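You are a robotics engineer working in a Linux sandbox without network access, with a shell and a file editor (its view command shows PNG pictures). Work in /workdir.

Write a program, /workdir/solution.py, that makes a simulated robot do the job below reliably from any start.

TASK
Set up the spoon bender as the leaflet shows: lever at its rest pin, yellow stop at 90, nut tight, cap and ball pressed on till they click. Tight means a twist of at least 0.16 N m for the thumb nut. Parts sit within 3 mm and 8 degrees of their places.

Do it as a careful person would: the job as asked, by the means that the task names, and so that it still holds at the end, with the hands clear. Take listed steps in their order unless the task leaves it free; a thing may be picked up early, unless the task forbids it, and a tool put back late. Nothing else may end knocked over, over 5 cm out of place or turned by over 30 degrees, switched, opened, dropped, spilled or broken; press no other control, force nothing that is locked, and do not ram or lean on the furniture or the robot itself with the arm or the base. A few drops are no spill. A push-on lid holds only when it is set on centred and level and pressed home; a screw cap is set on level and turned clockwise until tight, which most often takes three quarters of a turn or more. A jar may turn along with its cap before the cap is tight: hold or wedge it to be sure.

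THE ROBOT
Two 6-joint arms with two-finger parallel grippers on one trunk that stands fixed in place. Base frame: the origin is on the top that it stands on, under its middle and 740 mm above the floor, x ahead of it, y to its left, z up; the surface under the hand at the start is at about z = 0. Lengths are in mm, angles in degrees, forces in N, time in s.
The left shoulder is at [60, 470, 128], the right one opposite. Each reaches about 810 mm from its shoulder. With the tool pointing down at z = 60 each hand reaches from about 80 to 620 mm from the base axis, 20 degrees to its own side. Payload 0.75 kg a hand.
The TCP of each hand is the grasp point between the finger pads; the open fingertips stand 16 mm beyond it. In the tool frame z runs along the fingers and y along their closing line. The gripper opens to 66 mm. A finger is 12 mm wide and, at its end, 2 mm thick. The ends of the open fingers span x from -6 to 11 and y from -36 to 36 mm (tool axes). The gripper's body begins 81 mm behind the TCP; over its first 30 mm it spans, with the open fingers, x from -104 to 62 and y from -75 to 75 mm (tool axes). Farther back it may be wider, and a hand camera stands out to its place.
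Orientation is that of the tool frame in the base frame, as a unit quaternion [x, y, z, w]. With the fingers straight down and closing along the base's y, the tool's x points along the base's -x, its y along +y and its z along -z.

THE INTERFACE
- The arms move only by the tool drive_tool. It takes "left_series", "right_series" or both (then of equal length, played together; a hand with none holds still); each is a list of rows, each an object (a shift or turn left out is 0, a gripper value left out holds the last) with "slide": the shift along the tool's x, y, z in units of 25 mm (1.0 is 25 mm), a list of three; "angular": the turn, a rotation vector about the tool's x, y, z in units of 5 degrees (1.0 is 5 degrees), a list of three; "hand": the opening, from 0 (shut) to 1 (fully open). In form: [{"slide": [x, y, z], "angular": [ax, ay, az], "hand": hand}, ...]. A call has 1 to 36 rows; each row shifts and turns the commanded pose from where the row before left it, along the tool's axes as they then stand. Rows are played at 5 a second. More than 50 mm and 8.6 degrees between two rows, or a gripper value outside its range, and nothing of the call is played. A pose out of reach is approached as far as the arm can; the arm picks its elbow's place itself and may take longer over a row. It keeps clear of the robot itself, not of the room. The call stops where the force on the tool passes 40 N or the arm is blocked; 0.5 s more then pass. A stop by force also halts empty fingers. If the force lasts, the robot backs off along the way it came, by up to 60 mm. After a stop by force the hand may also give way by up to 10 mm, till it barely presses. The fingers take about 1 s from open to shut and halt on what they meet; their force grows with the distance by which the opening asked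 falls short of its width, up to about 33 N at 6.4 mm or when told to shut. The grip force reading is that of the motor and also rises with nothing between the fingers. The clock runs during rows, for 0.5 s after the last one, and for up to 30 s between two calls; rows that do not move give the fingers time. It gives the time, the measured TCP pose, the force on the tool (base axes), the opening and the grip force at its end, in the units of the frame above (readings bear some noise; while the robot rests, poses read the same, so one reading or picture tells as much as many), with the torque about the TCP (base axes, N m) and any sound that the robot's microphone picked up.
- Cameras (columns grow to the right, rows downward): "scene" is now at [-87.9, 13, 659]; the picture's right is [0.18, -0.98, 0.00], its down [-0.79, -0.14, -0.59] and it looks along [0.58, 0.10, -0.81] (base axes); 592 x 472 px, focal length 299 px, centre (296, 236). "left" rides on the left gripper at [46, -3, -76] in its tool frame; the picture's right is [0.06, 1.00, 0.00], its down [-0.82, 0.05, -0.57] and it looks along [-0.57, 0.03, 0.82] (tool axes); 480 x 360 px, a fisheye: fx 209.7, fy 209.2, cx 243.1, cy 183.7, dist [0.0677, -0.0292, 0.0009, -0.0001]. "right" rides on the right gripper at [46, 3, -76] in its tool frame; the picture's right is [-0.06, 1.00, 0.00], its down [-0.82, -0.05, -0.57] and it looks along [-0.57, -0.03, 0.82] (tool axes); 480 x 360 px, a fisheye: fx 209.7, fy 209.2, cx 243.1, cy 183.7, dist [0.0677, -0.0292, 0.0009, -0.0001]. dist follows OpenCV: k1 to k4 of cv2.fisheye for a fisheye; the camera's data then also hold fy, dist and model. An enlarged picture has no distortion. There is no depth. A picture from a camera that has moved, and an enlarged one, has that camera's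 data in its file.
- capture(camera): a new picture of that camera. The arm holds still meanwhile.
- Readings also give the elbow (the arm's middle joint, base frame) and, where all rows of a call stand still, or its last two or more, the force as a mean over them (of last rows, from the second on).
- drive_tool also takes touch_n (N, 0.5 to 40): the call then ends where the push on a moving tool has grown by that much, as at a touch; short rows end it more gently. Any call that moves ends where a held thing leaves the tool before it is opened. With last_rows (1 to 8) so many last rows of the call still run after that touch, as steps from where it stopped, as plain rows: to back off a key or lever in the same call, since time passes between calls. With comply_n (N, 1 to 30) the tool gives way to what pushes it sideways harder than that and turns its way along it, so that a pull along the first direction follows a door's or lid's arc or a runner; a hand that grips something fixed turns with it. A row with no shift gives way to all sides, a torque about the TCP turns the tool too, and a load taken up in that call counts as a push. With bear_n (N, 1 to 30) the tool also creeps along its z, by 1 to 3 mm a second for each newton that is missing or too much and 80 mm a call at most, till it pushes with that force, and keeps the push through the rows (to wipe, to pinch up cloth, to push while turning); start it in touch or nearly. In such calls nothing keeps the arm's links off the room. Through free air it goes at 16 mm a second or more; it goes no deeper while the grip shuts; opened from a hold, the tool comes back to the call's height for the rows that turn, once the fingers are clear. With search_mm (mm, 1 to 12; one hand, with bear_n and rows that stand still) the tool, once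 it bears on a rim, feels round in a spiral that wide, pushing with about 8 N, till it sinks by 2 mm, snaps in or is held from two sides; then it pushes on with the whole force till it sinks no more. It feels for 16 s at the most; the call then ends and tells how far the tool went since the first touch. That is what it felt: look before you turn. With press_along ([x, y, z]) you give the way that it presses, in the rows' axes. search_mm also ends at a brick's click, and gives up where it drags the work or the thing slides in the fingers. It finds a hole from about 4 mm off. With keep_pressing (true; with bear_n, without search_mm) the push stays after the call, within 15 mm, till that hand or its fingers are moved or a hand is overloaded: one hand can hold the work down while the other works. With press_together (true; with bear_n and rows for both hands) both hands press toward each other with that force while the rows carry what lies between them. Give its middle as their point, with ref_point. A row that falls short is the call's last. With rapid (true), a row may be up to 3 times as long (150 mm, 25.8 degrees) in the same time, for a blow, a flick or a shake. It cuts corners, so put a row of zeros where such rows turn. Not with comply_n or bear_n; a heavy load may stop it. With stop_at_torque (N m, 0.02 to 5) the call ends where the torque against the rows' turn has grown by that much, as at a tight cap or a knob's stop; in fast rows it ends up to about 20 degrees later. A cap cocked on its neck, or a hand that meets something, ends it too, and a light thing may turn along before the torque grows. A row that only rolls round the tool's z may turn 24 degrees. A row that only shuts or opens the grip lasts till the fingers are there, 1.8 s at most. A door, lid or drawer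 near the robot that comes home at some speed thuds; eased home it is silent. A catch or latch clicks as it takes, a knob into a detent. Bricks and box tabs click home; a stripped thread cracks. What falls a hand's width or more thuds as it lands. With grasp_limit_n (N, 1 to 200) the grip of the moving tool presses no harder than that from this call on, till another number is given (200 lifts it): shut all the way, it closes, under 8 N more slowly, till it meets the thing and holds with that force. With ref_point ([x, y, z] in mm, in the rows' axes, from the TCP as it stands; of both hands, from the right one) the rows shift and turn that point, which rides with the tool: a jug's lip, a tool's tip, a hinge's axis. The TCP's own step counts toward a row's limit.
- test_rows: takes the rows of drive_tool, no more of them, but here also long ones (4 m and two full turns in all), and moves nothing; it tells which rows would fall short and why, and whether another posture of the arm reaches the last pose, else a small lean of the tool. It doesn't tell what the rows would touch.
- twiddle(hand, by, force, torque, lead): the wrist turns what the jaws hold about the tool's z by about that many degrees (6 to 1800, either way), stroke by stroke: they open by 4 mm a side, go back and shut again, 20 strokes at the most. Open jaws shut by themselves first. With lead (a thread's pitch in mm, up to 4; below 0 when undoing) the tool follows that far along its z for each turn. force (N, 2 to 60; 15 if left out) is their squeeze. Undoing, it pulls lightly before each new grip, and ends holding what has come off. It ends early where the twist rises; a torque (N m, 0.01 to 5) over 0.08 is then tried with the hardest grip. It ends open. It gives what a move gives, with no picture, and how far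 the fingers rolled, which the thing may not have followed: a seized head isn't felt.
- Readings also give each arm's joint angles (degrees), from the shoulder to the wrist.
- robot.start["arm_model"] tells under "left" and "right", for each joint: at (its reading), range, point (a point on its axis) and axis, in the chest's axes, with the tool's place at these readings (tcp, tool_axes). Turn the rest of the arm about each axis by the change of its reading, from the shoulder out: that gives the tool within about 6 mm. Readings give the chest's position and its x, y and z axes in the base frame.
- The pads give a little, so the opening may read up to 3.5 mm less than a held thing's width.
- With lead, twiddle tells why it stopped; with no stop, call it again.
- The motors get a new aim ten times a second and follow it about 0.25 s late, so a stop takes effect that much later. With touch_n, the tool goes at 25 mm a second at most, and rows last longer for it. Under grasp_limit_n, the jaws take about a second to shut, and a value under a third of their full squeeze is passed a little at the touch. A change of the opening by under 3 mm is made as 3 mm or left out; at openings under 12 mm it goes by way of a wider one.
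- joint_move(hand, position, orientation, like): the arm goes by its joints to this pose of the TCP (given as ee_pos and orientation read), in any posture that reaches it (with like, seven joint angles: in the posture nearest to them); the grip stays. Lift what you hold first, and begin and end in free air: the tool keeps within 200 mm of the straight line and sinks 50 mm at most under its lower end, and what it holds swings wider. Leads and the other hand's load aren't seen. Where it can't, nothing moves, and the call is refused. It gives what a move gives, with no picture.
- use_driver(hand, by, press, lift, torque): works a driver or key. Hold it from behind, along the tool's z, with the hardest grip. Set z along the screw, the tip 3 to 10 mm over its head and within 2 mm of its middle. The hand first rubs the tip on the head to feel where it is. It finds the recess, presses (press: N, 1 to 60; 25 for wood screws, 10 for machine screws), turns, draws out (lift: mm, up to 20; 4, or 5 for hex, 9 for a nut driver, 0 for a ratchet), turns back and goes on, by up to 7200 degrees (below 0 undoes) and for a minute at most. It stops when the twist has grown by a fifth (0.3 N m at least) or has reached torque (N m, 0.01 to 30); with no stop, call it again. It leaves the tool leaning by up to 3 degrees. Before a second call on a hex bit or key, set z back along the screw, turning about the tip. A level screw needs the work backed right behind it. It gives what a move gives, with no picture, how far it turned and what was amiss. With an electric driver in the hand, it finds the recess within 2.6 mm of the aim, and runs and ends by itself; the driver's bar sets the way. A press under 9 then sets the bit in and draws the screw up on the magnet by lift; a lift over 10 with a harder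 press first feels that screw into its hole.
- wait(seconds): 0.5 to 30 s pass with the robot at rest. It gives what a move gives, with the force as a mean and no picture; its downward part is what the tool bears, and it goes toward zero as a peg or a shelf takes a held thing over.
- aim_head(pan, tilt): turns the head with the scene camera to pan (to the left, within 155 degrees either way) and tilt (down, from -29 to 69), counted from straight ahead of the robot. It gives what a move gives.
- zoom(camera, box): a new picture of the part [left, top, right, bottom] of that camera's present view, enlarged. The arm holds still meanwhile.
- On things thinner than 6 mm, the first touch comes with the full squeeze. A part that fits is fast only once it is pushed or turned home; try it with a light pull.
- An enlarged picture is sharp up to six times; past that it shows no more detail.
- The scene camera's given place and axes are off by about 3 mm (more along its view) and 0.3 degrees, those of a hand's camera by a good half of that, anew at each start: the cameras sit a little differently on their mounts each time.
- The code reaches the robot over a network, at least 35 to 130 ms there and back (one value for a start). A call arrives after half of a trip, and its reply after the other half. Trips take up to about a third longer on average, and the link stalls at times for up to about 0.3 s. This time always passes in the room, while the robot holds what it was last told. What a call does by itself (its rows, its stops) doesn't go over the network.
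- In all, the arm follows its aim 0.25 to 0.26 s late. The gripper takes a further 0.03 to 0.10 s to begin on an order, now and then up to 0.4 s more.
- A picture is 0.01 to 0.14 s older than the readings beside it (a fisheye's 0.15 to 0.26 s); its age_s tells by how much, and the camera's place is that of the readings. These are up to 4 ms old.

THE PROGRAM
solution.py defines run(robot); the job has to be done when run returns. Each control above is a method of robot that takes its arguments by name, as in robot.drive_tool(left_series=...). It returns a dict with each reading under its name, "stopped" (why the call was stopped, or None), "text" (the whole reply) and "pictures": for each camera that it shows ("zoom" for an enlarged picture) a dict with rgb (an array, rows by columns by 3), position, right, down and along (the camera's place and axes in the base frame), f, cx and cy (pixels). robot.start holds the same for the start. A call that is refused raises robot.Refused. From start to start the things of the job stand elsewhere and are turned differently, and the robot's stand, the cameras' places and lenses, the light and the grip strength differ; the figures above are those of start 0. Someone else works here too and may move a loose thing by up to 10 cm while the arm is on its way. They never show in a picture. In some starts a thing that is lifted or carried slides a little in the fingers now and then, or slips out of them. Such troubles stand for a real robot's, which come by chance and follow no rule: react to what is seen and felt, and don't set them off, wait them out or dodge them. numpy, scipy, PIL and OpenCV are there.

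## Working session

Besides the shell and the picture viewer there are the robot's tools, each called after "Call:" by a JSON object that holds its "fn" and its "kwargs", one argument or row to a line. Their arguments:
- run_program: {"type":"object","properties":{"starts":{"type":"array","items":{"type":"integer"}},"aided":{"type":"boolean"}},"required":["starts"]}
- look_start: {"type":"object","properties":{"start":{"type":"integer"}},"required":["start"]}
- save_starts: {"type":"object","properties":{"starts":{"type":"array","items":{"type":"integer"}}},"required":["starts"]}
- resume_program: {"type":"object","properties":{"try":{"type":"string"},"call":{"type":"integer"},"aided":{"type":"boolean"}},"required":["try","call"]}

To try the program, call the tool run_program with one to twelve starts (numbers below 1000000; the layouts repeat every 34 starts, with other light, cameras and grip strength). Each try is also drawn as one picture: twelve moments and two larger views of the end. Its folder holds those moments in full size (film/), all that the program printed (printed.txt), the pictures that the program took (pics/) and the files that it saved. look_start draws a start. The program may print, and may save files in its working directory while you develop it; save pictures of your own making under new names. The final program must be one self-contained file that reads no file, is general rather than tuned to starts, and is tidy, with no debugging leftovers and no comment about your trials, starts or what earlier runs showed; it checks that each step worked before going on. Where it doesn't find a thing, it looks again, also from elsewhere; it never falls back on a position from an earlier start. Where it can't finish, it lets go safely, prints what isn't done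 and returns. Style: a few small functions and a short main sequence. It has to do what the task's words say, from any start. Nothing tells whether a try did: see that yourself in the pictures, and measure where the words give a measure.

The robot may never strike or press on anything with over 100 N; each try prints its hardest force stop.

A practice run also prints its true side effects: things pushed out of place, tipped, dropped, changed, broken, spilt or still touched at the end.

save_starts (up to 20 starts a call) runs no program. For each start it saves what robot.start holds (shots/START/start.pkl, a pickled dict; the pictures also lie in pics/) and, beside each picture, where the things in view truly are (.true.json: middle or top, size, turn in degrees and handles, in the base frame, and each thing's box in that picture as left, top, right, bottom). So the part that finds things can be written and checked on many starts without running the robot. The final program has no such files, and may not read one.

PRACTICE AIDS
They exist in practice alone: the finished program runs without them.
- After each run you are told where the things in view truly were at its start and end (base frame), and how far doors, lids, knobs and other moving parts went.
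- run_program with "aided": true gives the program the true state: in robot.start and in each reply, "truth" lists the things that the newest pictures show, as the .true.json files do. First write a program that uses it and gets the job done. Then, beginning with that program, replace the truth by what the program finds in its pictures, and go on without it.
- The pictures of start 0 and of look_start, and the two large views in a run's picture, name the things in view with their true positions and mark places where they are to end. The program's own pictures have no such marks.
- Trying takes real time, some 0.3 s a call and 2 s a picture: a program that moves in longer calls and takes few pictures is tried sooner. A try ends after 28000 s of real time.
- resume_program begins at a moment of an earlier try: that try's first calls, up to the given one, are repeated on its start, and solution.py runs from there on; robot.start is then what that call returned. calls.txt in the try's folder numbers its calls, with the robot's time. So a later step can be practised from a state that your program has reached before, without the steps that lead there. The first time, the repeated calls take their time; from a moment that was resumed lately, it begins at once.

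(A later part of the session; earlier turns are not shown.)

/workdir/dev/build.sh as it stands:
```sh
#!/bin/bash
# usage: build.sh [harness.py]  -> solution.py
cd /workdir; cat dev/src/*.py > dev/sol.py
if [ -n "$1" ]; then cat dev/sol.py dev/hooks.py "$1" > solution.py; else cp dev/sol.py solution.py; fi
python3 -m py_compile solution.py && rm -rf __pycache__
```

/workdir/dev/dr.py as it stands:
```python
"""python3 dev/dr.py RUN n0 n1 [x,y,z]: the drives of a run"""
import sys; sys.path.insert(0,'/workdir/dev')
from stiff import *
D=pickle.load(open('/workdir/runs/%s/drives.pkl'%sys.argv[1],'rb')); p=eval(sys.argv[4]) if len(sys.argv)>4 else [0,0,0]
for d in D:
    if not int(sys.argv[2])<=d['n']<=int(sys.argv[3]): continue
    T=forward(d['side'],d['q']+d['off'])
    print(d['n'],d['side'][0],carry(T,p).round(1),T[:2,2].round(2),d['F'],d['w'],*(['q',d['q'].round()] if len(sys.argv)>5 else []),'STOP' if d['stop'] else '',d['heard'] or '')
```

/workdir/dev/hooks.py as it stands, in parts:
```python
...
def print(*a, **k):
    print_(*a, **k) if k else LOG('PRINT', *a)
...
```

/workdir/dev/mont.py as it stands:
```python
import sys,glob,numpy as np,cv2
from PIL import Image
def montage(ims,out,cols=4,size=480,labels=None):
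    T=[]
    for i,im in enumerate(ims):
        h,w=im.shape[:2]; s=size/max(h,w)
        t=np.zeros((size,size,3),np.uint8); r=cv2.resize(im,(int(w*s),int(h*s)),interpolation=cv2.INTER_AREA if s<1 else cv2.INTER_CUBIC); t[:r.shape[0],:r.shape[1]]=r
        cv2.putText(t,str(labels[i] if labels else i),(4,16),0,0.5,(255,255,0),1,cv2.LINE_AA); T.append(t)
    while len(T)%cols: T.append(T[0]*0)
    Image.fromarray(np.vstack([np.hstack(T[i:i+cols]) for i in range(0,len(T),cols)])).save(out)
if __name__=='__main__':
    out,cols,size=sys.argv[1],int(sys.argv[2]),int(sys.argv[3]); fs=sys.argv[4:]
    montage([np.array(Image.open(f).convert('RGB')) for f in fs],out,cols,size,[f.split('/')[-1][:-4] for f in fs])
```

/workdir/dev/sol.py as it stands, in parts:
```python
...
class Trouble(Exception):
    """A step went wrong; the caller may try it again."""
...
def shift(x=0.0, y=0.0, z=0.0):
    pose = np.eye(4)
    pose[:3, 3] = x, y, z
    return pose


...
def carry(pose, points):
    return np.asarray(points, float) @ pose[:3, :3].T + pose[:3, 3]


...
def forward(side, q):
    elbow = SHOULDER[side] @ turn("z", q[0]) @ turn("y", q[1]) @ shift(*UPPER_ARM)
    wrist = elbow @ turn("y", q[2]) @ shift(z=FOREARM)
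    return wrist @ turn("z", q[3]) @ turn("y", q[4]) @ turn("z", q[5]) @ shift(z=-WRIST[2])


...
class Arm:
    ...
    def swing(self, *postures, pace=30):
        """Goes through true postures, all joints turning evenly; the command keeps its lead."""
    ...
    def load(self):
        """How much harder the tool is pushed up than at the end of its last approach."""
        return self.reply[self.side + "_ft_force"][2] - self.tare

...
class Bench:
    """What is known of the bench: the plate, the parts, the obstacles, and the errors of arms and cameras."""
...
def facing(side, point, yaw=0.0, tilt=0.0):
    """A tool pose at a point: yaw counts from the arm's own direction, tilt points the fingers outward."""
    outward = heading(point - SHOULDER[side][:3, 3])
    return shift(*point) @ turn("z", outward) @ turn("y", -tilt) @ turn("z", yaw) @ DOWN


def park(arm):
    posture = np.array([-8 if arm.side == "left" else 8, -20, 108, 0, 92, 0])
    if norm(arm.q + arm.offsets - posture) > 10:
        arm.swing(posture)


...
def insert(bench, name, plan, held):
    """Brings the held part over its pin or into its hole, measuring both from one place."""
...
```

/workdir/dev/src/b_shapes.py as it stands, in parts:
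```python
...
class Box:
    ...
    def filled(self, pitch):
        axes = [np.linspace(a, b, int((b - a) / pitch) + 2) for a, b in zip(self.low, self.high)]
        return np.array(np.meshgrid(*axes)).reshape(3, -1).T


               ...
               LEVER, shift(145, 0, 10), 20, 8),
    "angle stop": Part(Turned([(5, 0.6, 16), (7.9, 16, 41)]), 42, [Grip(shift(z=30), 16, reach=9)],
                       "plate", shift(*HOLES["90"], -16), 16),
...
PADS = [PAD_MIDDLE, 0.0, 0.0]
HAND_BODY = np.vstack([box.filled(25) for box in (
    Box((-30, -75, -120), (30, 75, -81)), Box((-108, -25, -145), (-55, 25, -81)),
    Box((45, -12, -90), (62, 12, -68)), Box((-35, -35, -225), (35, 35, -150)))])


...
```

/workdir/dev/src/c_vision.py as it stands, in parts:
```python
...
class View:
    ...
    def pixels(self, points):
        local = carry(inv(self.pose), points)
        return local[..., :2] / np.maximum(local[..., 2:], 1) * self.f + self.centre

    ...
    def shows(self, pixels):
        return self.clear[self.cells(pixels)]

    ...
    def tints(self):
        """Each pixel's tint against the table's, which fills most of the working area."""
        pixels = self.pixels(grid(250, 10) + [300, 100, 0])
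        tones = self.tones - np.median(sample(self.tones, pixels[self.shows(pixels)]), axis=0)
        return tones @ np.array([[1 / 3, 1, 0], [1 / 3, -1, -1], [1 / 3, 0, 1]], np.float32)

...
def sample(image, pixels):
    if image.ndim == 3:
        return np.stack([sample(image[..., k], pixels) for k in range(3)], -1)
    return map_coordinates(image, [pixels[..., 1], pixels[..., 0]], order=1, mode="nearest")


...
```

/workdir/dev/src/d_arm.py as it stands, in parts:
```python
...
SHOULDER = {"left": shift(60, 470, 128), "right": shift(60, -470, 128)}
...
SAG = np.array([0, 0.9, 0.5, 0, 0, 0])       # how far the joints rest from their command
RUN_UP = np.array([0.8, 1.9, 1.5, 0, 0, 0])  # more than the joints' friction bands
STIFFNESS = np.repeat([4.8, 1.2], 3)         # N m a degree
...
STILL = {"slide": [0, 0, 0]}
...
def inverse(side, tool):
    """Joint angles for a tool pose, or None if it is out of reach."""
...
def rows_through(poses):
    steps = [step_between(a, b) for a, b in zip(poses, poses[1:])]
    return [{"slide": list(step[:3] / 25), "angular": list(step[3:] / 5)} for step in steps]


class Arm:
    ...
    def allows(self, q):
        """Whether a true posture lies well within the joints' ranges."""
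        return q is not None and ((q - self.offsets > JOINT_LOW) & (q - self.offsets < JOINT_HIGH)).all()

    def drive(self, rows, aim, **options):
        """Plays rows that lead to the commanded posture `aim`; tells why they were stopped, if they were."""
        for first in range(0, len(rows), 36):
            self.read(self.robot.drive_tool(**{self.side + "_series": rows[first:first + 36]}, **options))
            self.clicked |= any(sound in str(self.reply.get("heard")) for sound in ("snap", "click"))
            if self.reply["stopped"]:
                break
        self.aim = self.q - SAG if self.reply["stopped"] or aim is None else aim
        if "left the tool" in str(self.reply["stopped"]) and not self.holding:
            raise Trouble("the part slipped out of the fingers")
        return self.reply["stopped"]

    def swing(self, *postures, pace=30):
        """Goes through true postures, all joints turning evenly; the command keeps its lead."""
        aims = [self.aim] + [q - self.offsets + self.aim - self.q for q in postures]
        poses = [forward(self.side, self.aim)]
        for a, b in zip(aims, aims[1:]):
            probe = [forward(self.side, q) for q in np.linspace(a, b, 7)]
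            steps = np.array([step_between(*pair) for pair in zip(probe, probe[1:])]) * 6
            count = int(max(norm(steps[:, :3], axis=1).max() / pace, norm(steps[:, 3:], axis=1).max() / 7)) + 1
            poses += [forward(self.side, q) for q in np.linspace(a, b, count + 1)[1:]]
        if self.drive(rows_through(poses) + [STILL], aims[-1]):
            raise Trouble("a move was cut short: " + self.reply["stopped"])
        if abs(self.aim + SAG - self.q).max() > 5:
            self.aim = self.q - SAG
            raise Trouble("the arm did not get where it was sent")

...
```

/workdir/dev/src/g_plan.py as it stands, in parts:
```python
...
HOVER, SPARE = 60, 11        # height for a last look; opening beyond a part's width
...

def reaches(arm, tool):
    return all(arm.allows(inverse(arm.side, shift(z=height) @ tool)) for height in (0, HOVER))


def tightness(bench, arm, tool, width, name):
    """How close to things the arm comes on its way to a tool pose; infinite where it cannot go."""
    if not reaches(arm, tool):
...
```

```bash
cd /workdir; grep -c "out of reach" runs/02[4-9]_*/log.txt runs/03[01]_*/log.txt | grep -v ":0"; grep -h "out of reach" runs/02[4-9]_*/log.txt runs/030_*/log.txt | cut -c1-220 | head; python3 - <<'E'
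import sys; sys.path.insert(0,'dev'); from ed import *
sub('b_shapes.py','(7.9, 16, 41)','(8, 16, 41.5)')
sub('b_shapes.py','''HAND_BODY = np.vstack([box.filled(25) for box in (
    Box((-30, -75, -120), (30, 75, -81)), Box((-108, -25, -145), (-55, 25, -81)),
    Box((45, -12, -90), (62, 12, -68)), Box((-35, -35, -225), (35, 35, -150)))])
''','''JAW_RAIL = Box((-30, -75, -120), (30, 75, -81))
HAND_BODY = np.vstack([box.filled(25) for box in (
    JAW_RAIL, Box((-108, -25, -145), (-55, 25, -81)),
    Box((45, -12, -90), (62, 12, -68)), Box((-35, -35, -225), (35, 35, -150)))])
''')
sub('d_arm.py','''RUN_UP = ''','''LAG = np.array([5, 5, 9, 5, 5, 5])           # more than they ever trail it in free air
RUN_UP = ''')
sub('d_arm.py','''            if self.reply["stopped"]:
                break
        self.aim = self.q - SAG if self.reply["stopped"] or aim is None else aim
        if "left the tool" in str(self.reply["stopped"]) and not self.holding:
            raise Trouble("the part slipped out of the fingers")
        return self.reply["stopped"]
''','''            stopped = "a pose is out of reach" if "out of reach" in self.reply["text"] else self.reply["stopped"]
            if stopped:
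                break
        self.aim = self.q - SAG if stopped or aim is None else aim
        if "left the tool" in str(self.reply["stopped"]) and not self.holding:
            raise Trouble("the part slipped out of the fingers")
        return stopped
''')
sub('d_arm.py','''        if self.drive(rows_through(poses) + [STILL], aims[-1]):
            raise Trouble("a move was cut short: " + self.reply["stopped"])
        if abs(self.aim + SAG - self.q).max() > 5:
''','''        stopped = self.drive(rows_through(poses) + [STILL], aims[-1])
        if stopped:
            raise Trouble("a move was cut short: " + stopped)
        if (abs(self.aim + SAG - self.q) > LAG).any():
''')
sub('g_plan.py','''def reaches(arm, tool):
    return all(arm.allows(inverse(arm.side, shift(z=height) @ tool)) for height in (0, HOVER))
''','''def reaches(arm, tool):
    """Whether an arm gets to a tool pose and over it, with the hand clear of its own shoulder."""
    rail = carry(inv(SHOULDER[arm.side]) @ tool, JAW_RAIL.filled(200))
    postures = (inverse(arm.side, shift(z=height) @ tool) for height in (0, HOVER))
    return norm(rail[:, :2], axis=1).min() > 103 and all(map(arm.allows, postures))
''')
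E
```

```text
runs/030_start1/log.txt:8
runs/031_start37/log.txt:25
   # 1428 {'right hand out of reach, approached as far as the arm can': "row 23 (row 23: the arm would meet the robot's body; short by 5.0 mm a"}
   # 1429 {'right hand out of reach, approached as far as the arm can': "row 1 (row 1: the arm would meet the robot's body; short by 29.0 mm an"}
   # 1430 {'right hand out of reach, approached as far as the arm can': "row 1 (row 1: the arm would meet the robot's body; short by 31.0 mm an"}
   # 1431 {'right hand out of reach, approached as far as the arm can': "row 1 (row 1: the arm would meet the robot's body; short by 30.0 mm an"}
   # 1432 {'right hand out of reach, approached as far as the arm can': "row 1 (row 1: the arm would meet the robot's body; short by 29.0 mm an"}
   # 1433 {'right hand out of reach, approached as far as the arm can': "row 1 (row 1: the arm would meet the robot's body; short by 30.0 mm an"}
   # 1434 {'right hand out of reach, approached as far as the arm can': "row 1 (row 1: the arm would meet the robot's body; short by 29.0 mm an"}
   # 1435 {'right hand out of reach, approached as far as the arm can': "row 1 (row 1: the arm would meet the robot's body; short by 30.0 mm an"}
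```

```bash
cd /workdir; export OMP_NUM_THREADS=1 OPENBLAS_NUM_THREADS=1; grep -B12 -A14 "# 1428" runs/030_start1/log.txt | cut -c1-200; python3 dev/dr.py 030_start1 1424 1440 "[0,0,0]" q
```

```text
== tall stop 4 t 2354.3
survey {} 15987
PRINT scout (array([ 490., -290.,   12.]), 90)
  close v223 sup 0.30
  close v223 sup 0.52
PRINT the tall stop is not where it was seen
state 1385 tall stop
== tall stop 5 t 2402.4
  close v224 sup 0.24
  seat [ 2.04 -1.14 13.81  0.01 -0.    0.  ]
survey {} 16033
PRINT scout (array([-117., -222.,   12.]), 90)
   # 1428 {'right hand out of reach, approached as far as the arm can': "row 23 (row 23: the arm would meet the robot's body; short by 5.0 mm a"}
PRINT the arm did not get where it was sent
   # 1429 {'right hand out of reach, approached as far as the arm can': "row 1 (row 1: the arm would meet the robot's body; short by 29.0 mm an"}
PRINT the arm did not get where it was sent
   # 1430 {'right hand out of reach, approached as far as the arm can': "row 1 (row 1: the arm would meet the robot's body; short by 31.0 mm an"}
PRINT the arm did not get where it was sent
   # 1431 {'right hand out of reach, approached as far as the arm can': "row 1 (row 1: the arm would meet the robot's body; short by 30.0 mm an"}
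PRINT the arm did not get where it was sent
   # 1432 {'right hand out of reach, approached as far as the arm can': "row 1 (row 1: the arm would meet the robot's body; short by 29.0 mm an"}
PRINT the arm did not get where it was sent
   # 1433 {'right hand out of reach, approached as far as the arm can': "row 1 (row 1: the arm would meet the robot's body; short by 30.0 mm an"}
PRINT the arm did not get where it was sent
   # 1434 {'right hand out of reach, approached as far as the arm can': "row 1 (row 1: the arm would meet the robot's body; short by 29.0 mm an"}
PRINT the arm did not get where it was sent
   # 1435 {'right hand out of reach, approached as far as the arm can': "row 1 (row 1: the arm would meet the robot's body; short by 30.0 mm an"}
1424 r [ 223.7 -119.5  220.8] [-0.  0.] [1.7, 1.8, 0.9] 65.9 q [66.  6. 84. -2. 92. 90.]  
1426 r [ 313.9 -431.   243.4] [ 0.01 -0.01] [3.5, 1.1, 2.2] 65.9 q [ 10. -19. 106.  -3.  94.   2.]  
1427 r [ 313.3 -431.8  243.2] [ 0.01 -0.01] [-0.8, 0.2, 0.7] 65.9 q [ 10. -19. 107.  -3.  94.   2.]  
1428 r [ -92.2 -136.7  196.6] [-0.03 -0.03] [2.5, -3.7, -3.0] 65.9 q [114.   3.  93.  -0.  87.  19.]  
1429 r [ -92.8 -136.3  196.5] [-0.03 -0.03] [2.2, -4.5, -2.5] 65.9 q [114.   3.  92.  -0.  87.  19.]  
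1430 r [ -92.8 -136.2  196.6] [-0.03 -0.03] [1.5, -4.2, -1.9] 65.9 q [114.   3.  92.  -0.  87.  19.]  
1431 r [ -92.9 -136.1  196.7] [-0.03 -0.03] [1.6, -3.3, -0.8] 65.9 q [114.   3.  92.  -0.  87.  19.]  
1432 r [ -93.  -136.1  196.8] [-0.03 -0.03] [3.0, -4.5, -1.5] 65.9 q [114.   3.  92.  -0.  87.  19.]  
1433 r [ -93.  -136.   196.8] [-0.03 -0.03] [2.9, -2.7, -1.5] 65.9 q [114.   3.  92.  -0.  87.  19.]  
1434 r [ -93.1 -136.   196.9] [-0.03 -0.03] [1.3, -2.4, -1.7] 65.9 q [114.   3.  92.  -0.  87.  19.]  
```

```bash
cd /workdir; cat > /tmp/h.py <<'E'
def run(robot):
    b = Bench(robot); arm = b.arms['left']; park(b.arms['right']); park(arm)
    arm.swing(np.array([-55, 10, 85, 0, 85, 0.]))
    out = []
    for y in (0, 110):
      for x in range(60, 181, 20):
        for spin in range(-135, 136, 45):
            poses = [forward('left', arm.aim)]
            top = facing('left', np.array([x, y, 150.]), spin)
            mid = facing('left', np.array([230, y, 150.]), spin)
            poses += [mid] + [shift(z=-k * 10) @ top for k in range(15)]
            t = robot.test_rows(left_series=rows_through(poses))['text']
            out.append((x, y, spin, top, t))
    pickle.dump(out, open('selfcol.pkl', 'wb'))
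E
dev/build.sh /tmp/h.py
```

```text
(no output)
```

Call:
{"fn": "run_program", "kwargs": {
  "starts": [0],
  "aided": true
}}

```text
start 0: the program ran to its end; ended at 15 s after 101 calls; force stops 0; side effects: none; picture: runs/033_start0/film.png
truly, at the start (base frame, mm): spacer ring middle [209.0, 100.0, 4.0], turned -155.0 degrees; bending lever middle [407.0, -8.0, 22.0], turned 2.0 degrees; forming die middle [191.0, 265.0, 12.0], turned 99.0 degrees; roller middle [458.0, 303.0, 12.0], turned 169.0 degrees; tall stop middle [592.0, -162.0, 29.0], turned 179.0 degrees; angle stop middle [428.0, -110.0, 25.0], turned -92.0 degrees; thumb nut middle [384.0, 300.0, 12.0], turned 30.0 degrees; push cap middle [194.0, 10.0, 8.0], turned -72.0 degrees; ball handle middle [449.0, 191.0, 15.0], turned 43.0 degrees; short tube middle [360.0, -170.0, 10.0], turned 0.0 degrees; short stop rack middle [453.0, -111.0, 10.0], turned -92.0 degrees; long tube middle [400.0, -230.0, 10.0], turned 0.0 degrees; short tube middle [480.0, -170.0, 10.0], turned 0.0 degrees; long tube middle [380.0, -290.0, 10.0], turned 0.0 degrees; leaflet middle [609.0, 150.0, 133.0], turned -90.0 degrees
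truly, at the end (base frame, mm): spacer ring middle [209.0, 100.0, 4.0], turned -155.0 degrees; bending lever middle [407.0, -8.0, 22.0], turned 2.0 degrees; forming die middle [191.0, 265.0, 12.0], turned 99.0 degrees; roller middle [458.0, 303.0, 12.0], turned 169.0 degrees; tall stop middle [592.0, -162.0, 29.0], turned 179.0 degrees; angle stop middle [428.0, -110.0, 25.0], turned -92.0 degrees; thumb nut middle [384.0, 300.0, 12.0], turned 30.0 degrees; push cap middle [194.0, 10.0, 8.0], turned -72.0 degrees; ball handle middle [449.0, 191.0, 15.0], turned 43.0 degrees; long tube middle [380.0, -290.0, 10.0], turned 0.0 degrees; leaflet middle [609.0, 150.0, 133.0], turned -90.0 degrees; long tube middle [400.0, -230.0, 10.0], turned 0.0 degrees; short stop rack middle [453.0, -111.0, 10.0], turned -92.0 degrees; leaflet middle [624.0, -490.0, 133.0], turned -90.0 degrees; clamp bar middle [370.0, -690.0, 6.0], turned -90.0 degrees; short tube middle [360.0, -170.0, 10.0], turned 0.0 degrees
```

```bash
cd /workdir; python3 - <<'E'
import pickle,re,sys
sys.path.insert(0,'/workdir/dev')
from plantest import *
o=pickle.load(open('runs/033_start0/selfcol.pkl','rb'))
for y in (0,110):
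  for x in range(60,181,20):
    s=''
    for xx,yy,spin,top,t in o:
        if (xx,yy)!=(x,y): continue
        m=re.findall(r'row (\d+)',t)
        rail=norm(carry(top,JAW_RAIL.filled(10))[:,:2],axis=1).min(); body=norm(carry(top,HAND_BODY)[:,:2],axis=1).min()
        s+=' %4d(%3d,%3d):%-5s'%(spin,rail,body, ('%d%s'%(150-10*(int(m[0])-2),'b' if 'body' in t else 'r') if m else '-'))
    print(x,y,s)
E
```

```text
60 0  -135( 13, 10):80b    -90( 30,  9):150b   -45( 13, 10):80b      0(  5, 11):120b    45( 13, 10):100b    90( 29, 12):70b    135( 13, 10):90b  
80 0  -135( 29, 28):40b    -90( 50,  8):130b   -45( 24, 24):50b      0(  5,  8):70b     45( 29, 28):60b     90( 50, 19):20b    135( 24, 24):60b  
100 0  -135( 46, 39):-      -90( 69,  8):70b    -45( 34, 34):20b      0( 24, 24):30b     45( 46, 47):-       90( 69, 37):-      135( 34, 34):20b  
120 0  -135( 64, 48):-      -90( 89, 12):20b    -45( 47, 47):-        0( 44, 44):-       45( 64, 64):-       90( 89, 57):-      135( 47, 47):-    
140 0  -135( 84, 56):-      -90(108, 30):-      -45( 64, 64):-        0( 63, 63):-       45( 84, 84):-       90(108, 76):-      135( 64, 64):-    
160 0  -135(104, 67):-      -90(126, 49):-      -45( 82, 82):-        0( 81, 81):-       45(104,104):-       90(126, 96):-      135( 82, 82):-    
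180 0  -135(125, 81):-      -90(144, 69):-      -45(100,100):-        0(100,100):-       45(125,122):-       90(144,117):-      135(100,100):-    
60 110  -135( 45, 45):-      -90( 46, 46):-      -45( 90, 16):10b      0( 80, 35):-       45( 45, 45):-       90( 46, 46):-      135( 90, 62):-    
80 110  -135( 60, 60):-      -90( 63, 63):-      -45(105, 27):-        0( 76, 61):-       45( 60, 60):-       90( 63, 63):-      135(105, 73):-    
100 110  -135( 73, 73):-      -90( 84, 73):-      -45(118, 40):-        0( 77, 77):-       45( 73, 73):-       90( 84, 84):-      135(118, 86):-    
120 110  -135( 84, 84):-      -90(107, 69):-      -45(129, 51):-        0( 85, 85):-       45( 84, 84):-       90(107,106):-      135(129, 99):-    
140 110  -135( 97, 97):-      -90(130, 73):-      -45(137, 68):-        0( 97, 97):-       45( 97, 97):-       90(130,118):-      135(137,115):-    
160 110  -135(113,113):-      -90(153, 84):-      -45(144, 89):-        0(113,113):-       45(113,113):-       90(153,131):-      135(144,134):-    
180 110  -135(132,132):-      -90(175,100):-      -45(153,112):-        0(131,131):-       45(132,132):-       90(175,147):-      135(153,153):-    
```

```bash
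cd /workdir; python3 - <<'E'
import sys; sys.path.insert(0,'dev'); from ed import *
sub('c_vision.py','''        tones = self.tones - np.median(sample(self.tones, pixels[self.shows(pixels)]), axis=0)
        return tones @''','''        pixels = pixels[self.shows(pixels)]
        table = sample(self.tones, pixels) if len(pixels) else self.tones[self.clear]
        return (self.tones - np.median(table, axis=0)) @''')
E
grep -n -A8 "def tints" dev/src/c_vision.py; dev/build.sh dev/none.py
```

```text
61:    def tints(self):
62-        """Each pixel's tint against the table's, which fills most of the working area."""
63-        pixels = self.pixels(grid(250, 10) + [300, 100, 0])
64-        pixels = pixels[self.shows(pixels)]
65-        table = sample(self.tones, pixels) if len(pixels) else self.tones[self.clear]
66-        return (self.tones - np.median(table, axis=0)) @ np.array([[1 / 3, 1, 0], [1 / 3, -1, -1], [1 / 3, 0, 1]], np.float32)
67-
68-    def match(self, shape, attitude, spots):
69-        """Score and pose where, of some neighbouring spots, a shape's outline follows the edges best."""
```

Call:
{"fn": "run_program", "kwargs": {
  "starts": [71,80,70,68,69,40],
  "aided": true
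}}

```text
start 71: the program ran to its end; ended at 1215 s after 753 calls; force stops 0; side effects: none; picture: runs/034_start71/film.png
truly, at the start (base frame, mm): spacer ring middle [445.0, 306.0, 4.0], turned -50.0 degrees; bending lever middle [364.0, 2.0, 22.0], turned -1.0 degrees; forming die middle [216.0, 433.0, 12.0], turned 117.0 degrees; roller middle [447.0, 116.0, 12.0], turned -93.0 degrees; tall stop middle [559.0, -155.0, 29.0], turned 151.0 degrees; angle stop middle [454.0, -49.0, 21.0], turned 27.0 degrees; thumb nut middle [246.0, 333.0, 12.0], turned -44.0 degrees; push cap middle [364.0, -74.0, 8.0], turned 104.0 degrees; ball handle middle [251.0, -85.0, 15.0], turned 136.0 degrees; leaflet middle [624.0, -490.0, 133.0], turned -90.0 degrees; long tube middle [380.0, -290.0, 10.0], turned 0.0 degrees; clamp bar middle [370.0, -690.0, 6.0], turned -90.0 degrees; long tube middle [400.0, -230.0, 10.0], turned 0.0 degrees; locating stop middle [442.0, -757.0, 29.0], turned -90.0 degrees; locating stop middle [498.0, -757.0, 29.0], turned -90.0 degrees; short tube middle [360.0, -170.0, 10.0], turned 0.0 degrees
truly, at the end (base frame, mm): spacer ring middle [325.0, 180.0, 34.0], turned 128.0 degrees; bending lever middle [325.0, 109.0, 60.0], turned -90.0 degrees; forming die middle [325.0, 180.0, 60.0], turned 28.0 degrees; roller middle [325.0, 143.0, 60.0], turned 169.0 degrees; tall stop middle [289.0, 222.0, 43.0], turned -151.0 degrees; angle stop middle [386.0, 202.0, 35.0], turned -97.0 degrees; thumb nut middle [325.0, 180.0, 85.0], turned 79.0 degrees; push cap middle [325.0, 143.0, 81.0], turned -137.0 degrees; ball handle middle [325.0, 35.0, 73.0], turned 98.0 degrees; long tube middle [380.0, -290.0, 10.0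], turned 0.0 degrees; long tube middle [400.0, -230.0, 10.0], turned 0.0 degrees; clamp bar middle [370.0, -690.0, 6.0], turned -90.0 degrees; short tube middle [360.0, -170.0, 10.0], turned 0.0 degrees; leaflet middle [624.0, -490.0, 133.0], turned -90.0 degrees; short tube middle [480.0, -170.0, 10.0], turned 0.0 degrees; locating stop middle [442.0, -757.0, 29.0], turned -90.0 degrees

start 80: the program ran to its end; ended at 1308 s after 847 calls; force stops 0; side effects: none; picture: runs/034_start80/film.png
truly, at the start (base frame, mm): spacer ring middle [188.0, 165.0, 4.0], turned -137.0 degrees; bending lever middle [303.0, -123.0, 22.0], turned 176.0 degrees; forming die middle [464.0, 108.0, 12.0], turned -71.0 degrees; roller middle [442.0, 270.0, 12.0], turned 129.0 degrees; tall stop middle [483.0, -142.0, 33.0], turned -88.0 degrees; angle stop middle [433.0, -144.0, 25.0], turned -88.0 degrees; thumb nut middle [382.0, 302.0, 12.0], turned 15.0 degrees; push cap middle [185.0, -109.0, 8.0], turned 68.0 degrees; ball handle middle [578.0, -140.0, 15.0], turned 68.0 degrees; short tube middle [360.0, -220.0, 10.0], turned 0.0 degrees; short stop rack middle [458.0, -143.0, 10.0], turned -88.0 degrees; short tube middle [480.0, -220.0, 10.0], turned 0.0 degrees; long tube middle [400.0, -280.0, 10.0], turned 0.0 degrees; long tube middle [380.0, -340.0, 10.0], turned 0.0 degrees; leaflet middle [624.0, 112.0, 133.0], turned -91.0 degrees
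truly, at the end (base frame, mm): spacer ring middle [325.0, 130.0, 34.0], turned -77.0 degrees; bending lever middle [325.0, 58.0, 60.0], turned -90.0 degrees; forming die middle [325.0, 130.0, 60.0], turned -167.0 degrees; roller middle [325.0, 92.0, 60.0], turned -168.0 degrees; tall stop middle [289.0, 172.0, 43.0], turned 4.0 degrees; angle stop middle [386.0, 152.0, 35.0], turned -146.0 degrees; thumb nut middle [325.0, 130.0, 85.0], turned -8.0 degrees; push cap middle [325.0, 93.0, 81.0], turned 105.0 degrees; ball handle middle [324.0, -15.0, 73.0], turned 66.0 degrees; long tube middle [380.0, -340.0, 10.0], turned 0.0 degrees; long tube middle [400.0, -280.0, 10.0], turned 0.0 degrees; short tube middle [360.0, -220.0, 10.0], turned 0.0 degrees; short tube middle [480.0, -220.0, 10.0], turned 0.0 degrees; leaflet middle [624.0, -540.0, 133.0], turned -90.0 degrees; clamp bar middle [370.0, -740.0, 6.0], turned -90.0 degrees; short stop rack middle [452.0, -147.0, 10.0], turned -87.0 degrees

start 70: the program ran to its end; ended at 1114 s after 707 calls; force stops 0; side effects: none; picture: runs/034_start70/film.png
truly, at the start (base frame, mm): spacer ring middle [206.0, 421.0, 4.0], turned -53.0 degrees; bending lever middle [263.0, -54.0, 22.0], turned 0.0 degrees; forming die middle [108.0, 138.0, 12.0], turned -32.0 degrees; roller middle [420.0, 172.0, 12.0], turned 147.0 degrees; tall stop middle [418.0, -50.0, 29.0], turned 2.0 degrees; angle stop middle [277.0, -161.0, 21.0], turned -47.0 degrees; thumb nut middle [219.0, 266.0, 12.0], turned 36.0 degrees; push cap middle [120.0, -46.0, 8.0], turned 88.0 degrees; ball handle middle [176.0, 16.0, 15.0], turned 179.0 degrees; leaflet middle [574.0, -540.0, 133.0], turned -90.0 degrees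; long tube middle [330.0, -340.0, 10.0], turned 0.0 degrees; long tube middle [350.0, -280.0, 10.0], turned 0.0 degrees; short tube middle [430.0, -220.0, 10.0], turned 0.0 degrees; short tube middle [310.0, -220.0, 10.0], turned 0.0 degrees; clamp bar middle [320.0, -740.0, 6.0], turned -90.0 degrees; locating stop middle [392.0, -807.0, 29.0], turned -90.0 degrees
truly, at the end (base frame, mm): spacer ring middle [275.0, 130.0, 34.0], turned -141.0 degrees; bending lever middle [274.0, 58.0, 60.0], turned -90.0 degrees; forming die middle [275.0, 130.0, 60.0], turned 83.0 degrees; roller middle [275.0, 93.0, 60.0], turned 50.0 degrees; tall stop middle [239.0, 172.0, 43.0], turned 8.0 degrees; angle stop middle [336.0, 152.0, 35.0], turned -107.0 degrees; thumb nut middle [275.0, 130.0, 85.0], turned -130.0 degrees; push cap middle [275.0, 93.0, 81.0], turned -3.0 degrees; ball handle middle [274.0, -15.0, 73.0], turned 48.0 degrees; long tube middle [330.0, -340.0, 10.0], turned 0.0 degrees; long tube middle [350.0, -280.0, 10.0], turned 0.0 degrees; short tube middle [310.0, -220.0, 10.0], turned 0.0 degrees; leaflet middle [574.0, -540.0, 133.0], turned -90.0 degrees; short tube middle [430.0, -220.0, 10.0], turned 0.0 degrees; clamp bar middle [320.0, -740.0, 6.0], turned -90.0 degrees; short stop rack middle [410.0, -140.0, 10.0], turned -90.0 degrees

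start 68: the program ran to its end; ended at 1192 s after 834 calls; force stops 0; side effects: none; picture: runs/034_start68/film.png
truly, at the start (base frame, mm): spacer ring middle [209.0, 101.0, 4.0], turned -155.0 degrees; bending lever middle [407.0, -8.0, 22.0], turned 2.0 degrees; forming die middle [191.0, 265.0, 12.0], turned 99.0 degrees; roller middle [458.0, 303.0, 12.0], turned 169.0 degrees; tall stop middle [592.0, -162.0, 29.0], turned 179.0 degrees; angle stop middle [428.0, -110.0, 25.0], turned -92.0 degrees; thumb nut middle [384.0, 300.0, 12.0], turned 30.0 degrees; push cap middle [194.0, 10.0, 8.0], turned -72.0 degrees; ball handle middle [449.0, 191.0, 15.0], turned 43.0 degrees; leaflet middle [624.0, -490.0, 133.0], turned -90.0 degrees; long tube middle [380.0, -290.0, 10.0], turned 0.0 degrees; clamp bar middle [370.0, -690.0, 6.0], turned -90.0 degrees; long tube middle [400.0, -230.0, 10.0], turned 0.0 degrees; locating stop middle [442.0, -757.0, 29.0], turned -90.0 degrees; locating stop middle [498.0, -757.0, 29.0], turned -90.0 degrees; short tube middle [360.0, -170.0, 10.0], turned 0.0 degrees
truly, at the end (base frame, mm): spacer ring middle [325.0, 180.0, 34.0], turned 178.0 degrees; bending lever middle [325.0, 108.0, 60.0], turned -90.0 degrees; forming die middle [325.0, 180.0, 60.0], turned -78.0 degrees; roller middle [325.0, 143.0, 60.0], turned -173.0 degrees; tall stop middle [289.0, 222.0, 43.0], turned 90.0 degrees; angle stop middle [386.0, 202.0, 35.0], turned -62.0 degrees; thumb nut middle [325.0, 180.0, 85.0], turned -20.0 degrees; push cap middle [325.0, 143.0, 81.0], turned 106.0 degrees; ball handle middle [325.0, 35.0, 73.0], turned 53.0 degrees; long tube middle [380.0, -290.0, 10.0], turned 0.0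 degrees; long tube middle [400.0, -230.0, 10.0], turned 0.0 degrees; clamp bar middle [370.0, -690.0, 6.0], turned -90.0 degrees; leaflet middle [624.0, -490.0, 133.0], turned -90.0 degrees; short tube middle [360.0, -170.0, 10.0], turned 0.0 degrees; short tube middle [480.0, -170.0, 10.0], turned 0.0 degrees; locating stop middle [442.0, -757.0, 29.0], turned -90.0 degrees

start 69: the program ran to its end; ended at 1269 s after 790 calls; force stops 0; side effects: none; picture: runs/034_start69/film.png
truly, at the start (base frame, mm): spacer ring middle [182.0, 179.0, 4.0], turned 57.0 degrees; bending lever middle [344.0, 2.0, 22.0], turned 5.0 degrees; forming die middle [389.0, 391.0, 12.0], turned -175.0 degrees; roller middle [239.0, 410.0, 12.0], turned 82.0 degrees; tall stop middle [577.0, -72.0, 33.0], turned -97.0 degrees; angle stop middle [338.0, -98.0, 21.0], turned 88.0 degrees; thumb nut middle [245.0, 494.0, 12.0], turned 178.0 degrees; push cap middle [145.0, -58.0, 8.0], turned 172.0 degrees; ball handle middle [179.0, 81.0, 15.0], turned 116.0 degrees; leaflet middle [624.0, -490.0, 133.0], turned -90.0 degrees; long tube middle [380.0, -290.0, 10.0], turned 0.0 degrees; clamp bar middle [370.0, -690.0, 6.0], turned -90.0 degrees; long tube middle [400.0, -230.0, 10.0], turned 0.0 degrees; locating stop middle [442.0, -757.0, 29.0], turned -90.0 degrees; locating stop middle [498.0, -757.0, 29.0], turned -90.0 degrees; short tube middle [360.0, -170.0, 10.0], turned 0.0 degrees
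truly, at the end (base frame, mm): spacer ring middle [325.0, 180.0, 34.0], turned 177.0 degrees; bending lever middle [325.0, 108.0, 60.0], turned -90.0 degrees; forming die middle [325.0, 180.0, 60.0], turned 36.0 degrees; roller middle [325.0, 143.0, 60.0], turned -74.0 degrees; tall stop middle [289.0, 222.0, 43.0], turned -6.0 degrees; angle stop middle [386.0, 202.0, 35.0], turned -93.0 degrees; thumb nut middle [325.0, 180.0, 85.0], turned -172.0 degrees; push cap middle [325.0, 143.0, 81.0], turned -36.0 degrees; ball handle middle [324.0, 35.0, 73.0], turned 99.0 degrees; long tube middle [380.0, -290.0, 10.0], turned 0.0 degrees; long tube middle [400.0, -230.0, 10.0], turned 0.0 degrees; leaflet middle [624.0, -490.0, 133.0], turned -90.0 degrees; clamp bar middle [370.0, -690.0, 6.0], turned -90.0 degrees; short tube middle [360.0, -170.0, 10.0], turned 0.0 degrees; short tube middle [480.0, -170.0, 10.0], turned 0.0 degrees; leaflet middle [609.0, 208.0, 133.0], turned -88.0 degrees

start 40: the program ran to its end; ended at 1075 s after 674 calls; force stops 0; side effects: none; picture: runs/034_start40/film.png
truly, at the start (base frame, mm): spacer ring middle [77.0, 336.0, 4.0], turned -59.0 degrees; bending lever middle [321.0, -55.0, 22.0], turned 4.0 degrees; forming die middle [396.0, 129.0, 12.0], turned -86.0 degrees; roller middle [207.0, 327.0, 12.0], turned 84.0 degrees; tall stop middle [482.0, -135.0, 33.0], turned -78.0 degrees; angle stop middle [346.0, -108.0, 21.0], turned -143.0 degrees; thumb nut middle [329.0, 267.0, 12.0], turned 1.0 degrees; push cap middle [100.0, 25.0, 8.0], turned 17.0 degrees; ball handle middle [411.0, 46.0, 15.0], turned -100.0 degrees; short tube middle [310.0, -220.0, 10.0], turned 0.0 degrees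; short stop rack middle [457.0, -140.0, 10.0], turned -78.0 degrees; leaflet middle [571.0, 119.0, 133.0], turned -89.0 degrees; short tube middle [430.0, -220.0, 10.0], turned 0.0 degrees; long tube middle [350.0, -280.0, 10.0], turned 0.0 degrees; long tube middle [330.0, -340.0, 10.0], turned 0.0 degrees
truly, at the end (base frame, mm): spacer ring middle [275.0, 130.0, 34.0], turned 30.0 degrees; bending lever middle [275.0, 58.0, 60.0], turned -90.0 degrees; forming die middle [275.0, 130.0, 60.0], turned -174.0 degrees; roller middle [275.0, 93.0, 60.0], turned 24.0 degrees; tall stop middle [239.0, 172.0, 43.0], turned 42.0 degrees; angle stop middle [336.0, 152.0, 35.0], turned -142.0 degrees; thumb nut middle [275.0, 130.0, 85.0], turned -112.0 degrees; push cap middle [275.0, 93.0, 81.0], turned 48.0 degrees; ball handle middle [274.0, -15.0, 73.0], turned 40.0 degrees; long tube middle [330.0, -340.0, 10.0], turned 0.0 degrees; long tube middle [350.0, -280.0, 10.0], turned 0.0 degrees; short tube middle [310.0, -220.0, 10.0], turned 0.0 degrees; leaflet middle [574.0, -540.0, 133.0], turned -90.0 degrees; short tube middle [430.0, -220.0, 10.0], turned 0.0 degrees; clamp bar middle [320.0, -740.0, 6.0], turned -90.0 degrees; short stop rack middle [452.0, -142.0, 10.0], turned -79.0 degrees
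```

```bash
cd /workdir; python3 dev/sum.py 034
```

```text
##### 034_start40
spacer ring 0 @35: <l 25/25> h3 h2 <l 0/0> h0 h1 S0.3 z-0.7
bending lever 0 @215: <l 0/0> h2 h1 S31.2 #157 left went: [-3.4, 1.0, -32.5], : sank S-3.4~2 z0.6 L2.39 L-0.69
forming die 0 @325: <l 0/0> h1 h1 S0.3 z0.4
thumb nut 0 @398: <l 0/0> h1 h1 S8.9|86|||||| #322 : tq|273 T(-136.0,0.11,0.42) z-0.1 L-0.78
roller 0 @613: <l 5/5> h1 L-0.76(0.32) L-0.76(0.32) h0 S-0.1 L-0.74 z0.9
push cap 0 @676: <l 0/0> h1 L-0.72 h0 S0.8 L-0.74 z0.9 #438 snap P 18 [-0.58 0.03 -1.19] [-1.3, 0.3, 24.9] L-0.74 z-0.2
ball handle 0 @742: <r 47/35> h3 h1 <l 0/0> h4 L-0.66 h2 S-0.1 L-0.30 z1.5 #531 snap P 18 [-0.26 -0.87 -0.5 ] [0.8, -3.2, 21.5] L-0.26 z0.7 L-0.33
angle stop 0 @887: <l 20/20> h2 h0 S-0.4 z-0.4
tall stop 0 @939: <r 0/0> h3 h0 <l 0/0> h2 h0 S0.5 z0.8 L-0.33 !!The spoon bender is set up.
JUDGE spac 0.0 bend 0.5 form 0.0 thum 0.5 roll 0.5 push 0.5 ball 0.7 angl 0.2 tall 0.1
##### 034_start68
spacer ring 0 @30: V[(ring,(206,104,0,0))] <l 0/0> h4 h1 S-0.1 z-0.6
bending lever 0 @140: <l 0/0> h2 h1 S32.7 #126 left went: [2.2, 0.9, -33.9], : sank S-3.3~3 z0.2 L4.35 L-0.07
forming die 0 @243: <l 0/0> h2 h1 S0.1 z1.0
thumb nut 0 @306: <l 0/0> h1 h0(0.53) S9.4|61|||||| #289 : tq| T(-128.3,0.06,0.38) z0.2 L-0.11
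roller 0 @508: <l 0/0> h2 L-0.11 h1 S32.8 #345 left went: [5.3, 2.7, -1.9] S-1.4~7 L0.52(0.17) L8.20 h3 S0.4 L8.33 z0.9
push cap 0 @592: <l 0/0> h1 L8.45 h1 S0.5 L8.34 z1.1 #430 snap P 32 [ 2.37 -1.61 -0.81] [-0.3, -0.2, 30.1] L8.30 z0.2
ball handle 0 @668: V[(handle,(432,218,11,81))] <l 60/20> h1 h1 <l 0/0> h3 L8.30 h1 S2.8 L8.53 z0.3 #527 snap L8.62 z-0.9 L8.68 L0.24 L0.28 L0.28 !!lever is not at its rest pin L0.38 L-0.09
angle stop 0 @941: <r 0/0> h2 h0 <l 0/0> h1 h1 S13.9 #736 left went: [-0.1, 0.5, -14.8], : sank S-0.9 z0.5
tall stop 0 @1059: <r 15/15> h2 h0 <l 0/0> h1 h1 S0.0 z1.0 L-0.08 !!The spoon bender is set up.
JUDGE spac 0.0 bend 0.5 form 0.0 thum 0.5 roll 0.5 push 0.5 ball 0.3 angl 0.2 tall 0.1
##### 034_start69
spacer ring 0 @30: <l 0/0> !!grip missed spacer ring
spacer ring 1 @109: c(v16 0.18) z28.0~3 <l 0/0> h0 h1 S-0.3 z1.2
bending lever 0 @230: <l 0/0> h2 #139 thud, : DROP !!part slipped out of fingers
bending lever 1 @274: c(v29 0.28) z1.7~3 V[(lever,(241,-24,0,0))] <l 0/0> h1 h1 S-0.9 z0.7 L3.97 L-0.48
forming die 0 @414: <l 0/0> h1 h1 S24.9 #261 left went: [-0.2, -1.1, -25.1], : sank S-0.7 z0.6
thumb nut 0 @476: <l 0/0> h2(0.55) h1 S9.0|59|||||| #353 : tq| T(-125.3,0.06,0.38) z1.3 L-0.54
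roller 0 @692: <l 0/0> h2 L-0.54 h2 S-0.0 L-0.59 z1.0
push cap 0 @757: <l 0/0> h1 L-0.50 h1 S8.4 #461 left went: [0.0, -0.4, -0.1] S0.9 L-0.40 z2.8 #477 snap P 18 [ 0.65 -0.03 -2.98] [-0.5, -0.1, 23.0] L-0.42 z0.9
ball handle 0 @845: <r 35/45> h1 h2 <l 0/0> h2 L-0.42 h1 S0.5 L0.35 z0.1 #570 snap P 18 [ 0.64 -0.85 0.4 ] [0.7, -2.1, 23.6] L0.42 z-0.9 L0.53 L0.40 L0.42 L-0.12
angle stop 0 @1064: <l 20/20> h2 h1 S-0.4 z0.7
tall stop 0 @1127: <r 25/25> h1 h0 <l 0/0> h1 h1 S-1.1 z0.8 L-0.10 !!The spoon bender is set up.
JUDGE spac 0.0 bend 0.5 form 0.0 thum 0.5 roll 0.5 push 0.5 ball 0.7 angl 0.2 tall 0.1
##### 034_start70
spacer ring 0 @31: <l 0/0> h2 h1 S0.1 z-0.7
bending lever 0 @142: <l 0/0> h2 h1 S-1.7 z0.2 L2.32 L-1.02 L-0.46
forming die 0 @273: <l 0/0> h1 h1 S3.6 z-0.2
thumb nut 0 @336: <l 0/0> #250 : DROP !!part slipped out of fingers
thumb nut 1 @368: z-3.1~6 !!grip missed thumb nut
thumb nut 2 @404: V[(nut,(217,271,0,0))] <l 0/0> h2 h1 S9.6|113|||||| #362 : tq|264 T(-135.1,0.06,0.36) z0.6 L-0.46
roller 0 @618: <l 0/0> h2 L-0.56 h1 S0.1 L-0.62 z0.3
push cap 0 @684: <l 0/0> h1 L-0.53 h1 S0.3 L-0.54 z0.9 #476 snap P 18 [ 1.  -1.14 -0.85] [-1.2, -0.7, 21.5] L-0.51 z-0.1
ball handle 0 @752: <r 60/24> h2 h1 <l 0/0> h5 L-0.62 h0 S19.9 #549 left went: [-1.4, 3.9, -9.8], : sank S10.1~2 #551 left went: [1.2, -1.4, -7.8] S0.1~2 L-0.21 z1.8 #567 snap P 18 [ 1.54 -1.5 -1.47] [0.2, -1.6, 18.8] L-0.17 z0.8 L-0.24
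angle stop 0 @920: <r 0/0> h2 h0 <l 0/0> h1 h1 S-0.5 z-0.5
tall stop 0 @1033: <l 20/20> h4 h1 S16.4 #688 left went: [2.1, 3.9, -8.8], : sank S-1.2~2 z1.4 L-0.26 !!The spoon bender is set up.
JUDGE spac 0.0 bend 1.0 form 0.0 thum 0.5 roll 0.5 push 0.5 ball 0.7 angl 0.2 tall 0.1
##### 034_start71
spacer ring 0 @31: <l 0/0> h2 h1 S0.9 z0.4
bending lever 0 @149: c(v22 0.42) c(v22 0.44) !!bending lever is not where it was seen
bending lever 1 @172: c(v23 0.18) z-0.2~2 V[(lever,(228,-9,0,0))] <l 0/0> h3 h0 S33.5 #139 left went: [0.8, 0.7, -32.5], : sank S-0.7~3 z1.3 L7.44 L0.23 L0.11
forming die 0 @350: <l 0/0> h2 h0 S0.4 z0.7
thumb nut 0 @413: <l 0/0> h2 h1 S10.1|76|||||| #337 : tq|272 T(-135.8,0.08,0.39) z0.4 L-0.01
roller 0 @632: <l 0/0> h1 L-0.02(0.35) L-0.02(0.35) h1 S0.6 L-0.06 z1.1
push cap 0 @689: <r 0/0> h3 h2 <l 0/0> h2 L0.15 h0 S1.1 L0.06 z1.1 #484 snap P 18 [ 1.57 0.08 -0.79] [0.7, -0.2, 26.7] L-0.02 z0.6
ball handle 0 @815: <r 55/25> h3 h1 <l 0/0> h5 L-0.18 h2 S1.2 L-0.23 z0.7 #576 snap P 18 [ 0.78 -0.49 0.11] [-0.2, -1.6, 19.0] L-0.16 z-0.6 L0.16
angle stop 0 @959: <r 5/5> h6 h0 <l 0/0> h1 h2 S1.0 z0.6
tall stop 0 @1078: <r 10/10> h4 h1 <l 0/0> h2 h0 S0.1 z1.4 L0.16 !!The spoon bender is set up.
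JUDGE spac 0.0 bend 0.5 form 0.0 thum 0.5 roll 0.5 push 0.5 ball 0.3 angl 0.2 tall 0.1
##### 034_start80
spacer ring 0 @34: <l 0/0> h3 h1 S1.3 z0.5
bending lever 0 @143: <r 0/0> h2 h0 <l 0/0> h2 h1 S32.5 #159 left went: [-1.3, -0.2, -31.1], : sank S0.4 z0.8 L4.51 L-0.00
forming die 0 @320: c(v36 0.59) c(v36 0.59) <l 0/0> h3 h1 S0.7 z1.0
thumb nut 0 @388: <l 0/0> h3(0.57) h1 S9.7|64||||||| #327 : tq|57 T(-135.7,0.04,0.37) z0.5 L-0.01
roller 0 @601: <l 0/0> h1 L-0.14(0.32) L-0.09(0.32) h0 S0.4 L0.26 z2.0
push cap 0 @657: <r 0/0> h1 h1 <l 0/0> h1 L0.44 h0 S1.2 L0.37 z1.4 #474 snap P 18 [ 1.09 0.27 -0.85] [-2.0, 0.5, 20.5] L0.33 z0.2
ball handle 0 @773: <r 75/17> h2 h1 <r 45/36> h3 h1 <l 0/0> h4 L0.29 h1 S4.1 L2.27 z-0.1 #604 snap P 18 [0.17 0.12 1.65] [-0.7, -0.2, 19.2] L2.28 z-0.5 L2.34 L0.03
angle stop 0 @1013: <r 0/0> h2 h0 <l 0/0> h2 h5(0.52) S11.4 #703 left went: [-3.2, -2.7, -13.6], : sank S-2.2~4 z0.3
tall stop 0 @1135: <r 0/0> h2 h1 <l 0/0> h1 h1 S0.4 z0.7 L0.45 L0.78 L-0.22 !!The spoon bender is set up.
JUDGE spac 0.0 bend 0.5 form 0.0 thum 0.5 roll 0.5 push 0.5 ball 0.7 angl 0.2 tall 0.1
```

```bash
cd /workdir; sed -n 1,22p runs/034_start69/log.txt | cut -c1-220; echo; grep -A22 "== thumb nut 0" runs/034_start70/log.txt | cut -c1-220; ls runs/034_start70/v*nut* | head; ls runs/034_start69/v*ring* | head
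```

```text
cal [-0.04 -0.04 -0.06 -0.55 -0.61 -3.42  1.36  0.06 -0.68  0.07  0.18 -0.  ] [-0.49 -0.12 -0.03  2.01 -0.55  0.29  0.27  0.92  0.98  0.13 -0.04 -0.1 ] [ 2.18  1.54 -1.47 -0.11 -0.01 -0.39  2.97 -2.87  0.44] [325.65 177.
state 29 spacer ring
== spacer ring 0 t 30.6
survey {'handle': (194, 98, 11, 80), 'cap': (147, -61, 0, 0), 'angle': (340, -100, -1, 0), 'nut': (245, 491, 0, 0), 'ring': (183, 176, 0, 0), 'lever': (274, -7, 0, 0), 'roller': (239, 407, 0, 0), 'die': (389, 389, 0, 0),
  close v15 sup 0.79
  close v15 sup 0.80
  moved [0.49 0.63 0.59] [ 0.01  0.02 -0.  ] 
 take left w 34 slant 0 tilt 0 to [325.65 177.55  30.  ] 0
PRINT the grip missed the spacer ring
state 54 spacer ring
== spacer ring 1 t 109.6
  close v16 sup 0.18
  seat [ 2.47  0.85 28.04  0.   -0.    0.  ]
survey {'handle': (195, 98, 11, 80), 'cap': (147, -61, 0, 0), 'angle': (340, -100, -1, 0), 'nut': (245, 491, 0, 0), 'ring': (116, 186, 0, 0), 'lever': (274, -7, 0, 0), 'roller': (239, 407, 0, 0), 'die': (389, 389, 0, 0),
  close v20 sup 0.89
  close v20 sup 0.88
  moved [0.12 1.21 1.07] [-0.01  0.   -0.  ] 
 take left w 34 slant 0 tilt 0 to [325.65 177.55  30.  ] 0
  held v21 sup 0.82 [ 3.29 -0.07 18.47] [-0.42  0.04 -0.19  0.53  0.72 -0.  ] w 32.2
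  held v24 sup 0.78 [ 3.83  0.09 18.52] [-0.48  0.29 -0.06 -0.52 -0.92 -0.  ] w 32.2
  entry [-0.21  0.12 57.71] [-0.19 -0.66 -0.21]
  stuck [ 0.12 -0.07 -0.34] [-1.2, -1.0, 14.3] 32.2

== thumb nut 0 t 336.7
  close v42 sup 0.62
  close v42 sup 0.62
  moved [ 2.23 -0.05 -2.38] [ 0.01 -0.01  0.  ] 
 take left w 30.5 slant 0 tilt 0 to [275.72 129.56  72.5 ] 0
   # 250 {'stopped in row 6 (left hand)': 'the held thing left the tool; the commanded pose is now the measured o'}
PRINT the part slipped out of the fingers
state 252 thumb nut
== thumb nut 1 t 368.4
  close v43 sup 0.70
  seat [ 5.51 -0.27 -3.1   0.   -0.    0.  ]
  close v45 sup 0.73
  close v45 sup 0.70
  moved [ 2.52 -1.36  0.37] [ 0.01 -0.01 -0.  ] 
PRINT the grip missed the thumb nut
state 274 thumb nut
== thumb nut 2 t 404.6
survey {'handle': (173, -9, 11, 81), 'cap': (121, -47, 0, 0), 'angle': (278, -162, -1, 0), 'nut': (217, 271, 0, 0), 'roller': (421, 172, 0, 0), 'stop': (420, -51, -1, 0)} 16211
  close v48 sup 0.75
  close v48 sup 0.75
  moved [ 3.22  0.49 -0.4 ] [-0.02 -0.01  0.  ] 
 take left w 30.5 slant 0 tilt 0 to [275.72 129.56  72.5 ] 0
  held v49 sup 0.67 [ 3.6  -0.42 28.23] [ 0.34 -1.09  1.05 -0.6   0.4   0.  ] w 30.3
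runs/034_start70/v042_close_thumb_nut.jpg
runs/034_start70/v043_close_thumb_nut.jpg
runs/034_start70/v045_close_thumb_nut.jpg
runs/034_start70/v048_close_thumb_nut.jpg
runs/034_start70/v049_held_thumb_nut.jpg
runs/034_start70/v052_held_thumb_nut.jpg
runs/034_start70/v053_close_thumb_nut.jpg
runs/034_start69/v015_close_spacer_ring.jpg
runs/034_start69/v016_close_spacer_ring.jpg
runs/034_start69/v020_close_spacer_ring.jpg
runs/034_start69/v021_held_spacer_ring.jpg
runs/034_start69/v024_held_spacer_ring.jpg
runs/034_start69/v025_close_spacer_ring.jpg
```

```bash
cd /workdir; python3 dev/mont.py view/m.png 3 480 runs/034_start70/v043_close_thumb_nut.jpg runs/034_start70/v045_close_thumb_nut.jpg runs/034_start70/v053_close_thumb_nut.jpg runs/034_start70/v042_close_thumb_nut.jpg runs/034_start71/v022_close_bending_lever.jpg runs/034_start80/v036_close_forming_die.jpg
```

```text
(no output)
```

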